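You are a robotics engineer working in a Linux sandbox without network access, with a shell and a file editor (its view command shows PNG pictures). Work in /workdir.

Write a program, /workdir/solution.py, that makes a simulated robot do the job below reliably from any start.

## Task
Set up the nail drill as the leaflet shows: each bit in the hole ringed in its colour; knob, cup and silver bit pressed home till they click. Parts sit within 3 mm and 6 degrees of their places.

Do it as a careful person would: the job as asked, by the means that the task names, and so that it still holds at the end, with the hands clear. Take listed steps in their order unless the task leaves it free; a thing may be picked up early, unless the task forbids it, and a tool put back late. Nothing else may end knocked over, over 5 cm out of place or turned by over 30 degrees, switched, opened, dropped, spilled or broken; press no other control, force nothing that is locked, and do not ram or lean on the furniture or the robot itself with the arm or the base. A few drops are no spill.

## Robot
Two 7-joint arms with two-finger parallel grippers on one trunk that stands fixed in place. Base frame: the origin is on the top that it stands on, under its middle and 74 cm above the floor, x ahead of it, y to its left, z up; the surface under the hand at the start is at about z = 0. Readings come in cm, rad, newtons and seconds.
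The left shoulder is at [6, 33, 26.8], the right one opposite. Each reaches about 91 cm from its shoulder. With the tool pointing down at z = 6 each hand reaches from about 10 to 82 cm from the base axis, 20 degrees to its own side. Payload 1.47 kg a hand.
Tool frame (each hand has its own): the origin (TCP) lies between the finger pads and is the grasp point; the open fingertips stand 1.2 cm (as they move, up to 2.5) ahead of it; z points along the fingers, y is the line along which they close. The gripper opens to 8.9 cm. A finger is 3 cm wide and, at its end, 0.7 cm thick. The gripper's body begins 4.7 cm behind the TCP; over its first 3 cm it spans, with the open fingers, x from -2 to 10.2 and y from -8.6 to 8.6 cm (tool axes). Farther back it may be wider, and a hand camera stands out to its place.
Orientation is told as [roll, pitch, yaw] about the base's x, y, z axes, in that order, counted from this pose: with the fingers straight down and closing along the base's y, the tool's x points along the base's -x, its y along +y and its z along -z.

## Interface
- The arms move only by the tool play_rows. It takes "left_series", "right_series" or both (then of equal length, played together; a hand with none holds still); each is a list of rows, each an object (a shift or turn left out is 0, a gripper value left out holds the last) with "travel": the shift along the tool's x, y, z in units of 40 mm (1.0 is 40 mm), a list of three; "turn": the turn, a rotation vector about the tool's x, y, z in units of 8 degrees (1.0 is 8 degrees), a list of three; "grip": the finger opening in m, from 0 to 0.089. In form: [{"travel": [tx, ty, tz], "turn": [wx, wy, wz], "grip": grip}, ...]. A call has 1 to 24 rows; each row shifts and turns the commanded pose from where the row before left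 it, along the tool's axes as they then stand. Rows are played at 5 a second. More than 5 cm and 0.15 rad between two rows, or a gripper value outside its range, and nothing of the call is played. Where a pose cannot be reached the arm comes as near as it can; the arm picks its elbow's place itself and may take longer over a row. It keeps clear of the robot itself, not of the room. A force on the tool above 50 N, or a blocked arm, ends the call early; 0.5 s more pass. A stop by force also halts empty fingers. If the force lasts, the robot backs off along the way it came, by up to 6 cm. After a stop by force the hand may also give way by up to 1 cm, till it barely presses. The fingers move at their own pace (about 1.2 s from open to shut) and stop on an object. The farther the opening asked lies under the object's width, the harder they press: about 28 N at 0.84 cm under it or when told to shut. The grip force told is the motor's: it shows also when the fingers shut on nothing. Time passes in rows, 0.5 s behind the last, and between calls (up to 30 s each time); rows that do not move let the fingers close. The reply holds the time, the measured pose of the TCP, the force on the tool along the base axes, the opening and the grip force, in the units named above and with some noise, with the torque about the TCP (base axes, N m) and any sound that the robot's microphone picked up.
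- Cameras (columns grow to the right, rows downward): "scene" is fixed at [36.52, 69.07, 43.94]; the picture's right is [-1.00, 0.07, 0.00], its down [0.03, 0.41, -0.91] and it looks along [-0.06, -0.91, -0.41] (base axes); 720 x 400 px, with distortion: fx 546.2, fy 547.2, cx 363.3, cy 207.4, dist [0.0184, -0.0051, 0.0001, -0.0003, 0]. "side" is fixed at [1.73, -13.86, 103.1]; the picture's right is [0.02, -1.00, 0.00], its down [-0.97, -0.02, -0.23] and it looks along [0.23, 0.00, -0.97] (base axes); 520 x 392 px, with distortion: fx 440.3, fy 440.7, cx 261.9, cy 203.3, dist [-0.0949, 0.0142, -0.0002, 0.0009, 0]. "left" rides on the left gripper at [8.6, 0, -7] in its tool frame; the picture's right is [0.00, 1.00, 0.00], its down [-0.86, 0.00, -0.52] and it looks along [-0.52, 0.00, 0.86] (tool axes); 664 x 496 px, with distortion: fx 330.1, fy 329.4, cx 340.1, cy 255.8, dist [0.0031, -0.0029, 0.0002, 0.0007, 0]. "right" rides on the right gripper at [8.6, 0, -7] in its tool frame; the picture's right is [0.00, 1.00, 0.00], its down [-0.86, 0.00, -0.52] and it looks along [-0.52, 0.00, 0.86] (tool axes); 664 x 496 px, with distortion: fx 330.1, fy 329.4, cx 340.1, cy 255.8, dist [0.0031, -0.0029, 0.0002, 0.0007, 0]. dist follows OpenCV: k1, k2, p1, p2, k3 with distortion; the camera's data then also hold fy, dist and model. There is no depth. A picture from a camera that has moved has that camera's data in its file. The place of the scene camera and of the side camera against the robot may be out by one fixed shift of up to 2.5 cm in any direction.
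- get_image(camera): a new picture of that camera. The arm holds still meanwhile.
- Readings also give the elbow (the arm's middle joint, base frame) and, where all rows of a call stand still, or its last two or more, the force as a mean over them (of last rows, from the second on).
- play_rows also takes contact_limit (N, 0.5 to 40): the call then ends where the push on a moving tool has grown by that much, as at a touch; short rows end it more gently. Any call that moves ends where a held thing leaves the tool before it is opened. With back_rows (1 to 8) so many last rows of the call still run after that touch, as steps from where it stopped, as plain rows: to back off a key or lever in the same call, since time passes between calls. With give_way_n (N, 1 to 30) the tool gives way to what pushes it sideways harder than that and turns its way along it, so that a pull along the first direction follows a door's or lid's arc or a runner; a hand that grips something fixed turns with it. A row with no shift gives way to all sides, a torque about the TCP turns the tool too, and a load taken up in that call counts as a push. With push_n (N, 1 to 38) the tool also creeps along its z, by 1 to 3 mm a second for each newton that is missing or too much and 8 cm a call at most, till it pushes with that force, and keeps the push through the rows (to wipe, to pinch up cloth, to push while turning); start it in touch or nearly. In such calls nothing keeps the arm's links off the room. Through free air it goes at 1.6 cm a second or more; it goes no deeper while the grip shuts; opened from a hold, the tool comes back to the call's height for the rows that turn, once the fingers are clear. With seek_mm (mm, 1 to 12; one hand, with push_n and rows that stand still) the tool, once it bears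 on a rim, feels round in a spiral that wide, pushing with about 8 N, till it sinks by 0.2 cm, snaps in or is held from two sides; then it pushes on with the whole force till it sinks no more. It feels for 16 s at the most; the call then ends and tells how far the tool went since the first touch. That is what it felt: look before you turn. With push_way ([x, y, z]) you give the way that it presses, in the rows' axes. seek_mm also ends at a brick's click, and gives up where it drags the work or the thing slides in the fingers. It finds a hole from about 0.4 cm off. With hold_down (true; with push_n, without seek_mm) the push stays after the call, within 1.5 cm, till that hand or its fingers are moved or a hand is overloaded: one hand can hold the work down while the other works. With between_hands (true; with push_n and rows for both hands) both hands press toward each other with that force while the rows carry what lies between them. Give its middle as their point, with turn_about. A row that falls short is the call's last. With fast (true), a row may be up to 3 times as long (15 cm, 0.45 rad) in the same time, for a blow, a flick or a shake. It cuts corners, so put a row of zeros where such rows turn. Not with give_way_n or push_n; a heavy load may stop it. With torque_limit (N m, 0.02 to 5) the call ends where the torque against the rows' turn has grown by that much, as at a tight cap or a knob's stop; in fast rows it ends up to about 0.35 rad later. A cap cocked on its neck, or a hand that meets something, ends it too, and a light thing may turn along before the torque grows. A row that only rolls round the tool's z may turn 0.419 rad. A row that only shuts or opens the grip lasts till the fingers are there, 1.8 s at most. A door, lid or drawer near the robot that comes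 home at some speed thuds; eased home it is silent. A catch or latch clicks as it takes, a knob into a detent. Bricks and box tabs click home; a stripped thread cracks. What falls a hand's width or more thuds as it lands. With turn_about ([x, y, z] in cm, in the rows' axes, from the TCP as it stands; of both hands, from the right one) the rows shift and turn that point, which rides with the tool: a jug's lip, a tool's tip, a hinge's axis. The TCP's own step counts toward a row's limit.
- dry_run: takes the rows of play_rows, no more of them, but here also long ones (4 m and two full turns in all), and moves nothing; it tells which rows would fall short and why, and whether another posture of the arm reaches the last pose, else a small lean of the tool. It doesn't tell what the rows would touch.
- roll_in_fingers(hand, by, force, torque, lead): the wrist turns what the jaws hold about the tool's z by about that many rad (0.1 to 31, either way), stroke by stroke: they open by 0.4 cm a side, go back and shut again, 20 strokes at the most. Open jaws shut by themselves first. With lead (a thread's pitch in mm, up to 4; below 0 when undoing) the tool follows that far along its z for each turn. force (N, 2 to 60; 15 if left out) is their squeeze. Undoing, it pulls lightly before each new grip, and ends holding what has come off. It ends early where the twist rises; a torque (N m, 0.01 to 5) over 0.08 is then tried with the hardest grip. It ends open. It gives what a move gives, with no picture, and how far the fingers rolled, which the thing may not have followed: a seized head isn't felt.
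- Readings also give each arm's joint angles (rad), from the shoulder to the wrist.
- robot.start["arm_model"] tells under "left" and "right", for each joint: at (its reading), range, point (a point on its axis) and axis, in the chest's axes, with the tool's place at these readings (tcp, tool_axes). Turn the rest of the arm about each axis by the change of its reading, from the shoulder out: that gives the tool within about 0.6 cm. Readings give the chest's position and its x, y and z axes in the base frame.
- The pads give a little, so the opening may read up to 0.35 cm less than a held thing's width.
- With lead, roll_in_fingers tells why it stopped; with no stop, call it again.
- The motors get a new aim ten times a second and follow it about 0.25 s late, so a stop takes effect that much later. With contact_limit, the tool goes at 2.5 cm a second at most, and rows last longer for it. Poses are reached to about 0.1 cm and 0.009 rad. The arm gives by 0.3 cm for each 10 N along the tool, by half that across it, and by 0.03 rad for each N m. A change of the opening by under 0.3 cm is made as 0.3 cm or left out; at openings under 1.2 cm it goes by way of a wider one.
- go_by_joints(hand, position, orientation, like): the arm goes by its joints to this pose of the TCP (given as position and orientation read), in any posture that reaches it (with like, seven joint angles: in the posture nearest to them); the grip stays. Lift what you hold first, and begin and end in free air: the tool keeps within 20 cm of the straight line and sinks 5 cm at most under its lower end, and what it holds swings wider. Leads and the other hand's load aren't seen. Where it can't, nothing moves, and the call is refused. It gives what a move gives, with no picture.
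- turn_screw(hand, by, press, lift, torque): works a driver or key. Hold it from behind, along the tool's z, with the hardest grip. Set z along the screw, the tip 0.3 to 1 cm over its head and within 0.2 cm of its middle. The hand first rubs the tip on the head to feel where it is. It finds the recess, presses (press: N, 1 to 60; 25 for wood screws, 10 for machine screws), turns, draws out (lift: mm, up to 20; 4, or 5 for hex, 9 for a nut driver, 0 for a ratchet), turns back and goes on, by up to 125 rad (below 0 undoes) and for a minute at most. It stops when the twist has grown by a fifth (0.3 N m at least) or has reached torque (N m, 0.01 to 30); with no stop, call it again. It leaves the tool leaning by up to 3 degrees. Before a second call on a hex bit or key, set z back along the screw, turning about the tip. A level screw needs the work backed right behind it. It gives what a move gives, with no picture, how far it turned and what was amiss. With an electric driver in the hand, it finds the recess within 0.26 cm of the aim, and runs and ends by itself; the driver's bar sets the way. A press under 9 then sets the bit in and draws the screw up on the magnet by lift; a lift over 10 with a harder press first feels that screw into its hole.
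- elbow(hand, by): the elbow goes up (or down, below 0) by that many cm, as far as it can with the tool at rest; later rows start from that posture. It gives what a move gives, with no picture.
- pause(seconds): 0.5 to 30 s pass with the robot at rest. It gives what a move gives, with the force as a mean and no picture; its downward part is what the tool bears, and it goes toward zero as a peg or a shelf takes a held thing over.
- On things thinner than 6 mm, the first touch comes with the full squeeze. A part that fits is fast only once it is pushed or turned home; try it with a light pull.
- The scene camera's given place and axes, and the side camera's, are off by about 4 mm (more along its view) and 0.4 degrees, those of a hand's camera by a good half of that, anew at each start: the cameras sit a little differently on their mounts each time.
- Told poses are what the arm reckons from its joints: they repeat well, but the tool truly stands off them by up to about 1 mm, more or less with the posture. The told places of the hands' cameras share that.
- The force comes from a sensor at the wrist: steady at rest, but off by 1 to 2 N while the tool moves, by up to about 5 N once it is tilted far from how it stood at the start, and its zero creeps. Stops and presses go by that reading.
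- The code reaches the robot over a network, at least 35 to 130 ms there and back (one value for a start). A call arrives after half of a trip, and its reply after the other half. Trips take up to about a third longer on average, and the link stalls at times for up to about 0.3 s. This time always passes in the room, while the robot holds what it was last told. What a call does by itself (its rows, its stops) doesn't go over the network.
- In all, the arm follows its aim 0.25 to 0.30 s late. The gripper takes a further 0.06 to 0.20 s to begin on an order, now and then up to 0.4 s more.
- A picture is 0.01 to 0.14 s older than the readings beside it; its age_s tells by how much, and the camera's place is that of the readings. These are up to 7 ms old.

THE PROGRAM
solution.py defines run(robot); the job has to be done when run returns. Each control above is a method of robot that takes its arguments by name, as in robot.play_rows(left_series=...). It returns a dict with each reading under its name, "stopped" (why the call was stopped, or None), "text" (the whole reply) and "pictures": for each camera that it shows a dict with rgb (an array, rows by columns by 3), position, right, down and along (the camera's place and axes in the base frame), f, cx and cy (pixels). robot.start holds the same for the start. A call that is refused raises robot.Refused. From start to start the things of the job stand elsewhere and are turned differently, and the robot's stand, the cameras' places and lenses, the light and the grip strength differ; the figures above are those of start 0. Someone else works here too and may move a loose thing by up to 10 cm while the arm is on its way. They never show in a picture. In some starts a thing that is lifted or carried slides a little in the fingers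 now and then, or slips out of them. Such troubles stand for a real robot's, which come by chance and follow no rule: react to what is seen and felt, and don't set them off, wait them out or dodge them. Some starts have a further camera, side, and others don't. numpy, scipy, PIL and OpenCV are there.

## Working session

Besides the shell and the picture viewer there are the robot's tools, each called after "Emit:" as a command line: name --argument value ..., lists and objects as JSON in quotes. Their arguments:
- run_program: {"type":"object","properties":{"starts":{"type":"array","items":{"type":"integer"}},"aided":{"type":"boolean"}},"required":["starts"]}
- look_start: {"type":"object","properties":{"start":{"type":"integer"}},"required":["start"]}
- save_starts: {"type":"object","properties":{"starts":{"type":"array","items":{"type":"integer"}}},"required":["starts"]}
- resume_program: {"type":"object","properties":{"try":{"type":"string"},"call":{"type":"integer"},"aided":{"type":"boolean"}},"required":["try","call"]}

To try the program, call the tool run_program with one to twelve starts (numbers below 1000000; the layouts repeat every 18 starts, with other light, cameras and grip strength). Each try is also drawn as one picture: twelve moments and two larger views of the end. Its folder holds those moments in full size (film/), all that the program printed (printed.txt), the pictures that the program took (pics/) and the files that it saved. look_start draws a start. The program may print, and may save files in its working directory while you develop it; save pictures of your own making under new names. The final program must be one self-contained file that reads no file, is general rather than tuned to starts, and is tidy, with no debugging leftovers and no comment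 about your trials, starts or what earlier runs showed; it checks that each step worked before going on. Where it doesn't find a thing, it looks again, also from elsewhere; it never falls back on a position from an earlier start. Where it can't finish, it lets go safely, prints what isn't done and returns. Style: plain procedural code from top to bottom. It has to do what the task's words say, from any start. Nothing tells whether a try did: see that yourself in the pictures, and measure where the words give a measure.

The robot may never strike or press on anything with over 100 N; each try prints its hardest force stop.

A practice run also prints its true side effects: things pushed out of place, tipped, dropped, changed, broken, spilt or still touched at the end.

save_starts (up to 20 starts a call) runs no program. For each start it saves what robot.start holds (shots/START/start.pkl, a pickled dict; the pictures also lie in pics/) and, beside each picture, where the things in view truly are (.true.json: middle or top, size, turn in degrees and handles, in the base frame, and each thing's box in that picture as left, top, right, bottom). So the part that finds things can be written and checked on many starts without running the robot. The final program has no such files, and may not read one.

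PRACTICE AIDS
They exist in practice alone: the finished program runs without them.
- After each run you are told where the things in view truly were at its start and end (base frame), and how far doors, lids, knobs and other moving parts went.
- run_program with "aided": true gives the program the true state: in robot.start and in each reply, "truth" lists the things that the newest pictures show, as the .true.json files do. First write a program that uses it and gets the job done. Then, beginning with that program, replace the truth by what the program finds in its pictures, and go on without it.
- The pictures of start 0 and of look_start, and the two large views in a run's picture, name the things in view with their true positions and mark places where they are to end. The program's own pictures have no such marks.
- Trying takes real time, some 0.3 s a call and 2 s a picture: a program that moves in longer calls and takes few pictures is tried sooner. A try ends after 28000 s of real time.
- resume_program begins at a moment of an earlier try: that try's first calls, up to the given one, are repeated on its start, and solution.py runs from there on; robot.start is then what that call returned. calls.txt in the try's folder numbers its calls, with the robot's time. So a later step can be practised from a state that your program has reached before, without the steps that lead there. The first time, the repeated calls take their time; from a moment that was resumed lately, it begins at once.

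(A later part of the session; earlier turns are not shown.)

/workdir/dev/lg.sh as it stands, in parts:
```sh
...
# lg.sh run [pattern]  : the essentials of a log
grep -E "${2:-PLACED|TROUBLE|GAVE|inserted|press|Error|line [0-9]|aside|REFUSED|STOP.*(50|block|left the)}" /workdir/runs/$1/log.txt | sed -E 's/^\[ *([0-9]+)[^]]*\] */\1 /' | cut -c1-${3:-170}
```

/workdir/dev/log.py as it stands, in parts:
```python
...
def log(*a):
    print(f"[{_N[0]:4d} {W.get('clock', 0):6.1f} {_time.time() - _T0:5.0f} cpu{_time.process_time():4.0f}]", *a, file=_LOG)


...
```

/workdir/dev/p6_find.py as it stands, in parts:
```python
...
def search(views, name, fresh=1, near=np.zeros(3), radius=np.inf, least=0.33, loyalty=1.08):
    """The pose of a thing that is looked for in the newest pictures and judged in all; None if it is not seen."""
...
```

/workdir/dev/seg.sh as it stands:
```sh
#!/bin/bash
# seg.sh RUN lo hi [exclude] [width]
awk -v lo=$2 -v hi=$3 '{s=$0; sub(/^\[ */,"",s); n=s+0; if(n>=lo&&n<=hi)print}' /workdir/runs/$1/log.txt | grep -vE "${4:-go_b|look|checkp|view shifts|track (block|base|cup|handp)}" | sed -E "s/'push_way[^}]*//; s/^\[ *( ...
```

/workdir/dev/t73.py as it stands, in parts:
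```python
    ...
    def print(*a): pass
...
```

```bash
cd /workdir; for s in 54 55 60 61 63 71; do echo == $s; grep -E "RES .*(drop|\[)|\] roll " runs/031_start$s/log.txt | sed -E 's/^\[ *([0-9]+)[^]]*\] */\1 /; s/ z\[.*yaw.*//' | cut -c1-120; done
```

```text
== 54
75 RES drop red bit 0.41 [63.08 22.65  4.85]
107 RES red bit dropped ok 117
170 RES drop yellow bit 0.83 [34.62 -6.64 14.03]
256 RES yellow bit dropped ok 285
328 RES drop orange sleeve 1 0.96 [ 33.84 -14.17  12.47]
401 RES orange sleeve 1 dropped ok 249
455 RES drop orange sleeve 2 0.64 [ 36.11 -18.23  10.6 ]
486 RES orange sleeve 2 dropped ok 113
522 RES drop hood 0.63 [36.64 -0.75 12.97]
638 RES hood dropped ['the hood could not be set in'] 357
648 RES drop knob 0.21 [ 23.33 -47.41   6.04]
685 RES knob dropped ok 156
780 RES drop handpiece 0.5 [ 36.3  -23.32  15.7 ]
787 roll handpiece left inf [-2.45  3.54  0.  ] [ 39.09 -28.65   5.15]
788 roll handpiece left inf [-2.45  3.54  0.  ] [ 39.09 -28.65   5.15]
789 roll handpiece left inf [-2.45  3.54  0.  ] [ 39.09 -28.65   5.15]
793 roll handpiece left inf [-2.45  3.54  0.  ] [ 39.09 -28.61   5.15]
794 roll handpiece left inf [-2.45  3.54  0.  ] [ 39.09 -28.61   5.16]
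795 roll handpiece left inf [-2.45  3.54  0.  ] [ 39.09 -28.61   5.16]
827 roll handpiece left -2.6 [ 4.3   0.01 -0.  ] [61.07 19.26  5.17]
832 roll landing [ 0.03 -0.04 -0.33]
838 roll handpiece left -13.4 [ 4.3   0.01 -0.  ] [63.52 19.25  5.18]
842 roll landing [-0.04  0.09 -0.37]
877 RES handpiece dropped ok 327
== 55
73 RES drop red bit 0.47 [27.98 -8.35 11.62]
94 roll red bit left inf [-1.38  4.07  0.  ] [ 31.85 -10.99   4.01]
96 roll red bit left inf [-1.37  4.08  0.  ] [ 31.87 -11.     4.01]
97 roll red bit left inf [-1.39  4.07  0.  ] [ 31.88 -10.99   4.01]
111 roll red bit left inf [-0.99  4.18  0.  ] [ 31.8  -10.95   3.94]
112 roll red bit left inf [-1.    4.18  0.  ] [ 31.8  -10.96   3.93]
113 roll red bit left inf [-1.39  4.07  0.  ] [ 31.87 -10.98   4.01]
218 roll red bit left inf [-1.38  4.07  0.  ] [ 31.82 -10.98   4.01]
219 roll red bit left inf [-1.38  4.07  0.  ] [ 31.84 -10.99   4.01]
220 roll red bit left inf [-1.38  4.07  0.  ] [ 31.84 -10.99   4.  ]
221 roll red bit left inf [-1.38  4.07  0.  ] [ 31.85 -10.98   4.  ]
222 roll red bit left inf [-1.38  4.07  0.  ] [ 31.85 -10.98   4.  ]
222 RES red bit dropped ['the red bit could not be set in'] 420
340 RES drop white bit 0.61 [ 31.92 -13.07  12.35]
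489 roll white bit left inf [ 4.18  1.02 -0.  ] [ 34.2  -19.34   8.62]
505 roll white bit left inf [ 4.11  1.27 -0.  ] [ 34.28 -18.47   8.62]
518 RES white bit dropped ['the white bit could not be set in'] 562
643 RES drop hood 0.63 [41.66 -9.41 13.16]
676 RES hood dropped ok 128
688 RES drop knob 0.86 [ 26.15 -35.36   9.86]
734 RES knob dropped ok 205
833 RES drop silver bit 0.69 [ 39.03 -24.18  18.67]
847 roll silver bit left inf [ 3.1   2.98 -0.  ] [ 38.13 -22.27   3.59]
848 roll silver bit left inf [ 3.11  2.97 -0.  ] [ 38.15 -22.29   3.59]
849 roll silver bit left inf [ 3.1   2.98 -0.  ] [ 38.17 -22.32   3.58]
860 roll silver bit left inf [ 3.11  2.97 -0.  ] [ 38.19 -22.29   3.59]
861 roll silver bit left inf [ 3.11  2.97 -0.  ] [ 38.13 -22.28   3.59]
862 roll silver bit left inf [ 3.11  2.97 -0.  ] [ 38.14 -22.28   3.58]
893 roll silver bit left inf [-3.24 -2.82  0.  ] [ 39.71 -21.03   3.59]
894 roll silver bit left inf [-3.22 -2.85  0.  ] [ 39.7  -21.01   3.59]
895 roll silver bit left inf [-3.24 -2.82  0.  ] [ 39.7  -21.02   3.59]
896 roll silver bit left inf [-3.22 -2.84  0.  ] [ 39.7  -21.02   3.58]
896 RES silver bit dropped ['the silver bit could not be set in'] 222
== 60
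75 RES drop red bit 0.82 [29.32 -7.05  9.98]
112 RES red bit dropped ok 125
336 RES drop orange sleeve 2 0.95 [ 34.07 -17.54  12.18]
365 RES orange sleeve 2 dropped ok 116
402 RES drop hood 0.46 [42.67 -4.66 12.62]
469 RES hood dropped ok 205
484 RES drop knob 0.95 [ 26.43 -23.47   9.96]
714 RES knob dropped ['dev timeout'] 866
750 roll cup left inf [-2.47 -3.52  0.  ] [ 14.48 -26.98   6.36]
751 roll cup left inf [-2.47 -3.52  0.  ] [ 14.47 -26.99   6.37]
752 roll cup left inf [-2.47 -3.52  0.  ] [ 14.47 -26.98   6.37]
753 roll cup left inf [-2.47 -3.52  0.  ] [ 14.47 -26.98   6.37]
757 roll cup left inf [-2.47 -3.52  0.  ] [ 14.48 -26.97   6.36]
758 roll cup left inf [-2.45 -3.53  0.  ] [ 14.48 -26.99   6.37]
759 roll cup left inf [-2.45 -3.53  0.  ] [ 14.48 -26.98   6.38]
836 roll cup left inf [-2.46 -3.53  0.  ] [ 14.47 -26.97   6.36]
837 roll cup left inf [-2.47 -3.52  0.  ] [ 14.48 -26.97   6.36]
838 roll cup left inf [-2.46 -3.52  0.  ] [ 14.48 -26.96   6.37]
839 roll cup left inf [-2.47 -3.52  0.  ] [ 14.48 -26.96   6.37]
840 roll cup left inf [-2.46 -3.52  0.  ] [ 14.48 -26.96   6.38]
840 RES cup  ['the cup could not be set in'] 305
868 RES handpiece  ['the handpiece could not be set in'] 190
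892 RES silver bit  ['the silver bit could not be set in'] 201
== 61
181 RES drop pink bit 0.39 [34.71  9.78 13.07]
285 RES pink bit dropped ['the pink bit is not found'] 305
355 RES drop purple sleeve 1 0.49 [ 34.9  -13.98  11.73]
385 RES purple sleeve 1 dropped ok 103
395 RES drop orange sleeve 2 0.72 [37.23 -6.73 10.86]
430 RES orange sleeve 2 dropped ok 113
441 RES drop purple sleeve 2 0.09 [ 33.24 -25.09   5.65]
472 RES purple sleeve 2 dropped ok 111
482 RES drop hood 0.43 [43.15 13.54 10.02]
489 roll hood left inf [-3.3  -2.76  0.  ] [53.31 12.52 13.45]
537 RES hood dropped ok 177
668 RES drop silver bit 0.23 [37.82 15.25 12.21]
708 RES silver bit dropped ok 164
== 63
46 RES drop block 0.56 [31.78 -0.74 11.1 ]
121 RES block dropped ['the block is not found'] 257
== 71
101 RES drop blue bit 0.7 [26.95  2.52  8.57]
154 RES blue bit dropped ok 189
192 RES drop yellow bit 0.79 [36.15  8.61 13.98]
288 RES yellow bit dropped ok 298
329 RES drop white bit 0.33 [35.84 15.66 11.84]
384 RES white bit dropped ok 181
423 RES drop purple sleeve 1 0.86 [29.62 -6.64 11.15]
458 RES purple sleeve 1 dropped ok 129
498 RES drop purple sleeve 2 0.85 [ 31.14 -10.92  12.35]
529 RES purple sleeve 2 dropped ok 108
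540 RES drop hood 0.73 [37.46  2.64 13.2 ]
556 roll hood right -0.4 [-0.08  1.5  -0.  ] [42.25  3.4   8.34]
560 roll landing [ 0.    0.02 -0.14]
625 RES hood dropped ok 241
634 RES drop knob 0.08 [ 19.71 -30.82   4.79]
668 RES knob dropped ok 133
```

```bash
cd /workdir && dev/seg.sh 031_start60 484 716 "look |checkp|view shifts|track|play|go_b|hunt" 150 | head -70
```

```text
484 RES drop knob 0.95 [ 26.43 -23.47   9.96] z[ 0.08 -0.06  1.  ] yaw77.9
485 TROUBLE dropped on purpose
492 found knob 0.68 [ 19.28 -24.67  -0.  ] z[0. 0. 1.] yaw25.7
492 plan knob left inf 4.4 [-0.  0.  3.] z[ 0.  0. -1.] yaw180.0
498 review cup [0.04] [10.53] [ 15.13 -20.51   1.8 ] z[ 0.83 -0.56  0.  ] yaw56.0 -> None
498 recheck knob 0.56 [ 19.28 -24.67  -0.  ] z[0. 0. 1.] yaw25.7 -> [ 19.24 -24.78   0.01] z[0. 0. 1.] yaw-7.1
498 plan knob left 3.8 4.4 [-0.5   0.    2.93] z[ 0.26  0.   -0.97] yaw180.0
505 review cup [0.02] [9.08] [ 15.13 -20.51   1.8 ] z[ 0.83 -0.56  0.  ] yaw56.0 -> None
505 recheck knob 0.52 [ 19.24 -24.78   0.01] z[0. 0. 1.] yaw25.7 -> [ 19.28 -24.73   0.01] z[0. 0. 1.] yaw34.2
507 pick landing [-0.05 -0.06  0.02]
509 TROUBLE stopped with the knob: row 6
519 found knob 0.44 [ 18.49 -25.21   1.65] z[ 0. -0. -1.] yaw42.9
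519 plan knob left inf 4.4 [-1.89  0.   -0.86] z[0.85 0.   0.53] yaw0.0
521 review cup [0.03] [12.85] [ 15.13 -20.51   1.8 ] z[ 0.83 -0.56  0.  ] yaw56.0 -> None
521 recheck knob 0.74 [ 18.49 -25.21   1.65] z[ 0. -0. -1.] yaw42.9 -> [ 18.44 -25.14   1.65] z[ 0. -0. -1.] yaw48.7
521 plan knob left inf 4.4 [-1.89  0.   -0.86] z[0.85 0.   0.53] yaw0.0
522 review cup [0.02] [12.12] [ 15.13 -20.51   1.8 ] z[ 0.83 -0.56  0.  ] yaw56.0 -> None
522 recheck knob 0.76 [ 18.44 -25.14   1.65] z[ 0. -0. -1.] yaw42.9 -> [ 18.44 -25.16   1.64] z[ 0. -0. -1.] yaw21.4
522 plan knob left inf 4.4 [-1.89  0.   -0.86] z[0.85 0.   0.53] yaw0.0
526 review cup [0.] [18.23] [ 15.13 -20.51   1.8 ] z[ 0.83 -0.56  0.  ] yaw56.0 -> [ 11.28 -25.93   1.82] z[ 0.8  -0.59  0.  ] yaw53.5
526 recheck knob 0.86 [ 18.44 -25.16   1.64] z[ 0. -0. -1.] yaw42.9 -> [ 18.55 -25.22   1.63] z[ 0. -0. -1.] yaw59.7
526 plan knob left 2.4 4.4 [ 1.49  0.   -1.39] z[-0.52  0.    0.86] yaw0.0
534 recheck knob 0.75 [ 18.55 -25.22   1.63] z[ 0. -0. -1.] yaw42.9 -> [ 18.53 -25.2    1.63] z[ 0. -0. -1.] yaw12.9
536 pick landing [-0.03 -0.02 -0.02]
538 aside knob 3.9 [ 46.03 -15.77   3.02] z[-0.   -0.86 -0.52] yaw-89.8
547 TROUBLE the knob has to be taken anew
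547 plan knob right 2.8 4.4 [-1.7   0.    2.21] z[ 0.96  0.   -0.27] yaw0.0
552 recheck knob 0.38 [ 45.96 -17.21   1.32] z[-0. -1. -0.] yaw-113.7 -> [ 46.18 -18.58   1.36] z[-0.01  1.   -0.  ] yaw67.2
552 plan knob right 2.7 4.4 [-1.7   0.    2.21] z[ 0.96  0.   -0.27] yaw0.0
555 recheck knob 0.75 [ 46.18 -18.58   1.36] z[-0.01  1.   -0.  ] yaw-179.3 -> [ 46.22 -17.16   1.37] z[-0.04 -1.   -0.  ] yaw-2.5
555 plan knob right 2.7 4.4 [-1.7   0.    2.21] z[ 0.96  0.   -0.27] yaw0.0
558 recheck knob 0.4 [ 46.22 -17.16   1.37] z[-0.04 -1.   -0.  ] yaw-2.6 -> [ 46.16 -18.59   1.41] z[-0.01  1.    0.  ] yaw-179.6
558 plan knob right 2.7 4.4 [-1.69  0.    2.21] z[ 0.96  0.   -0.28] yaw0.0
561 recheck knob 0.74 [ 46.16 -18.59   1.41] z[-0.01  1.    0.  ] yaw-179.6 -> [ 46.2  -17.19   1.37] z[-0.04 -1.    0.  ] yaw-2.3
561 plan knob right 2.7 4.4 [-1.69  0.    2.21] z[ 0.96  0.   -0.28] yaw0.0
564 recheck knob 0.4 [ 46.2  -17.19   1.37] z[-0.04 -1.    0.  ] yaw-2.3 -> [ 46.17 -18.57   1.42] z[0. 1. 0.] yaw179.8
564 TROUBLE the knob cannot be come at
566 found knob 0.54 [ 46.1  -17.83   1.65] z[ 0.  0. -1.] yaw141.2
566 plan knob right 1.3 4.4 [ 1.49  0.   -1.39] z[-0.52  0.    0.86] yaw0.0
568 recheck knob 0.74 [ 46.1  -17.83   1.65] z[ 0.  0. -1.] yaw141.2 -> [ 46.19 -17.19   1.36] z[-0.03 -1.    0.  ] yaw-1.5
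568 plan knob right 5.6 4.4 [-1.69  0.    2.21] z[ 0.96  0.   -0.28] yaw0.0
571 recheck knob 0.39 [ 46.19 -17.19   1.36] z[-0.03 -1.    0.  ] yaw178.5 -> [ 46.15 -18.61   1.41] z[-0.01  1.    0.  ] yaw-179.7
571 plan knob right 2.7 4.4 [-1.69  0.    2.21] z[ 0.96  0.   -0.28] yaw0.0
574 recheck knob 0.79 [ 46.15 -18.61   1.41] z[-0.01  1.    0.  ] yaw0.3 -> [ 46.21 -17.17   1.4 ] z[-0.04 -1.    0.  ] yaw177.6
574 plan knob right 5.7 4.4 [-1.69  0.    2.21] z[ 0.96  0.   -0.28] yaw0.0
577 recheck knob 0.4 [ 46.21 -17.17   1.4 ] z[-0.04 -1.    0.  ] yaw177.6 -> [ 46.16 -18.63   1.41] z[0. 1. 0.] yaw180.0
577 plan knob right 2.7 4.4 [-1.69  0.    2.21] z[ 0.96  0.   -0.28] yaw0.0
580 recheck knob 0.76 [ 46.16 -18.63   1.41] z[0. 1. 0.] yaw-0.0 -> [ 46.21 -17.12   1.4 ] z[-0.03 -1.    0.  ] yaw178.5
580 TROUBLE the knob cannot be come at
580 plan knob right 5.7 4.4 [-1.69  0.    2.21] z[ 0.96  0.   -0.28] yaw0.0
583 recheck knob 0.4 [ 46.21 -17.12   1.4 ] z[-0.03 -1.    0.  ] yaw178.5 -> [ 46.14 -18.62   1.43] z[0.01 1.   0.  ] yaw-0.5
583 plan knob right 5.7 4.4 [-1.69  0.    2.21] z[ 0.96  0.   -0.28] yaw0.0
586 recheck knob 0.83 [ 46.14 -18.62   1.43] z[0.01 1.   0.  ] yaw-0.5 -> [ 46.21 -17.16   1.39] z[-0.04 -1.    0.  ] yaw177.9
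586 plan knob right 5.7 4.4 [-1.69  0.    2.21] z[ 0.96  0.   -0.28] yaw0.0
589 recheck knob 0.39 [ 46.21 -17.16   1.39] z[-0.04 -1.    0.  ] yaw177.9 -> [ 46.16 -18.59   1.41] z[-0.  1.  0.] yaw-179.9
589 plan knob right 5.7 4.4 [-1.69  0.    2.21] z[ 0.96  0.   -0.28] yaw0.0
592 recheck knob 0.83 [ 46.16 -18.59   1.41] z[-0.  1.  0.] yaw0.1 -> [ 46.23 -17.15   1.4 ] z[-0.04 -1.    0.  ] yaw177.9
592 plan knob right 5.7 4.4 [-1.69  0.    2.21] z[ 0.96  0.   -0.28] yaw0.0
595 recheck knob 0.39 [ 46.23 -17.15   1.4 ] z[-0.04 -1.    0.  ] yaw177.9 -> [ 46.17 -18.59   1.42] z[-0.  1.  0.] yaw-179.9
595 TROUBLE the knob cannot be come at
595 plan knob right 5.7 4.4 [-1.69  0.    2.21] z[ 0.96  0.   -0.28] yaw0.0
598 recheck knob 0.76 [ 46.17 -18.59   1.42] z[-0.  1.  0.] yaw0.1 -> [ 46.21 -17.17   1.37] z[-0.04 -1.    0.  ] yaw-2.5
598 plan knob right 8.7 4.4 [-1.69  0.    2.21] z[ 0.96  0.   -0.28] yaw0.0
601 recheck knob 0.4 [ 46.21 -17.17   1.37] z[-0.04 -1.    0.  ] yaw177.5 -> [ 46.17 -18.6    1.41] z[0. 1. 0.] yaw179.9
601 plan knob right 5.7 4.4 [-1.69  0.    2.21] z[ 0.96  0.   -0.28] yaw0.0
604 recheck knob 0.81 [ 46.17 -18.6    1.41] z[0. 1. 0.] yaw-0.1 -> [ 46.21 -17.14   1.39] z[-0.05 -1.    0.  ] yaw177.2
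604 plan knob right 8.6 4.4 [-1.69  0.    2.21] z[ 0.96  0.   -0.28] yaw0.0
607 recheck knob 0.4 [ 46.21 -17.14   1.39] z[-0.05 -1.    0.  ] yaw177.2 -> [ 46.18 -18.58   1.41] z[0. 1. 0.] yaw179.9
607 plan knob right 5.7 4.4 [-1.69  0.    2.21] z[ 0.96  0.   -0.28] yaw0.0
610 recheck knob 0.82 [ 46.18 -18.58   1.41] z[0. 1. 0.] yaw-0.1 -> [ 46.22 -17.16   1.4 ] z[-0.03 -1.    0.  ] yaw178.4
```

View /workdir/runs/031_start60/film.png

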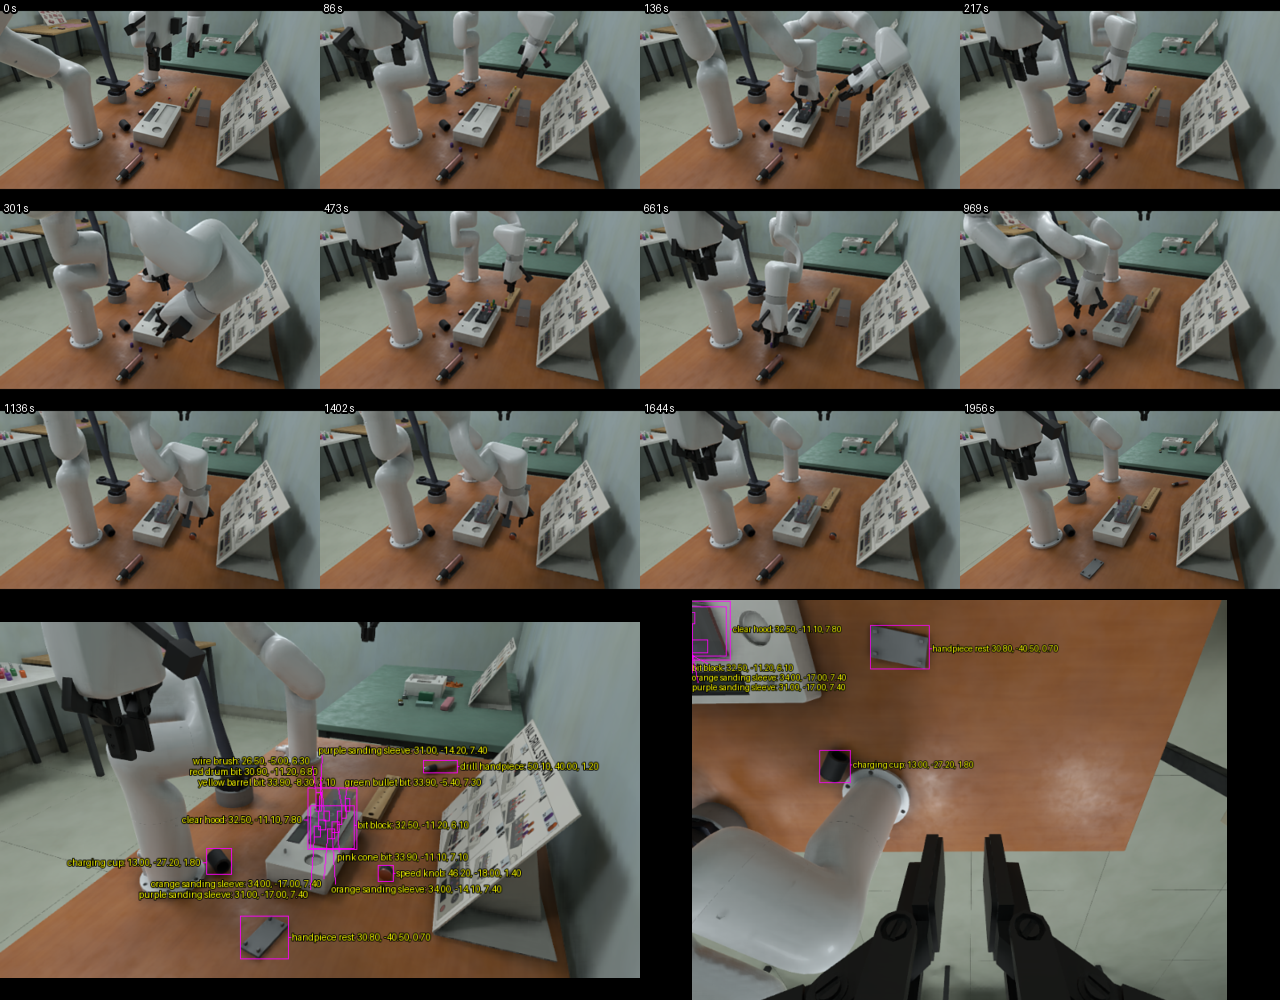

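```bash
cd /workdir && python3 - <<'E'
import glob,re,os
n=0
for d in sorted(glob.glob('runs/0[23]*')):
    if not os.path.exists(d+'/log.txt'): continue
    name='';out=[];L=open(d+'/log.txt').read().split('\n'); pick=0; P=0
    for i,l in enumerate(L):
        m=re.search(r'\] plan ([a-z 12]+?) (left|right)',l)
        if m: name=m.group(1)
        if 'pick landing' in l: pick=int(l[1:5]); P+=1
        if 'held thing left' in l and 'TROUBLE' not in l:
            pos=re.search(r'\] +(\w+) (\w) (\d+) .*?(\[[-\d., ]+\]) F',l)
            out.append(f"{name}@+{int(l[1:5])-pick} {pos.group(1)} {pos.group(4)}")
        if 'left the fingers' in l or 'has slid' in l: out.append(l[l.index(']')+10:][:40]+f'@+{int(l[1:5])-pick}')
    n+=P
    if out: print(d[5:],P,out)
print(n)
E
```

```text
020_start10 19 ['the blue bit has slid in the fingers@+11', 'the purple sleeve 2 has slid in the fing@+15']
020_start13 19 ['blue bit@+6 go_b [47.66, 15.61, 37.82]']
023_start32 19 ['block@+3 go_b [11.16, 55.72, 15.0]']
023_start48 21 ['hood@+2 play [40.98, -23.47, 9.82]', 'hood@+3 play [40.99, -23.48, 9.83]', 'cup@+5 play [31.99, -7.92, 4.86]']
024_start62 18 ['silver bit@+2 play [35.57, 17.25, 10.25]']
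027_start52 19 ['blue bit@+4 go_b [37.01, 15.23, 15.92]']
027_start56 19 ['blue bit@+3 go_b [32.83, 14.03, 16.88]', 'hood@+2 play [42.72, 58.59, 9.86]', 'hood@+3 go_b [38.07, 33.87, 18.91]', 'the hood has slid in the fingers@+64', 'the hood has slid in the fingers@+124', 'the hood has slid in the fingers@+220', 'the hood has slid in the fingers@+299', 'the hood has slid in the fingers@+488', 'the hood has slid in the fingers@+651']
029_start36 28 ['hood@+2 play [43.96, 16.2, 9.05]']
029_start39 35 ['purple sleeve 1@+1 play [48.72, -7.35, 3.75]', 'purple sleeve 1@+2 play [49.35, -7.86, 7.97]']
030_start102 22 ['block@+2 play [30.48, 23.83, 6.81]', 'blue bit@+2 play [22.25, -7.59, 3.79]']
031_start60 24 ['knob@+2 play [19.67, -25.13, 7.49]']
840
```

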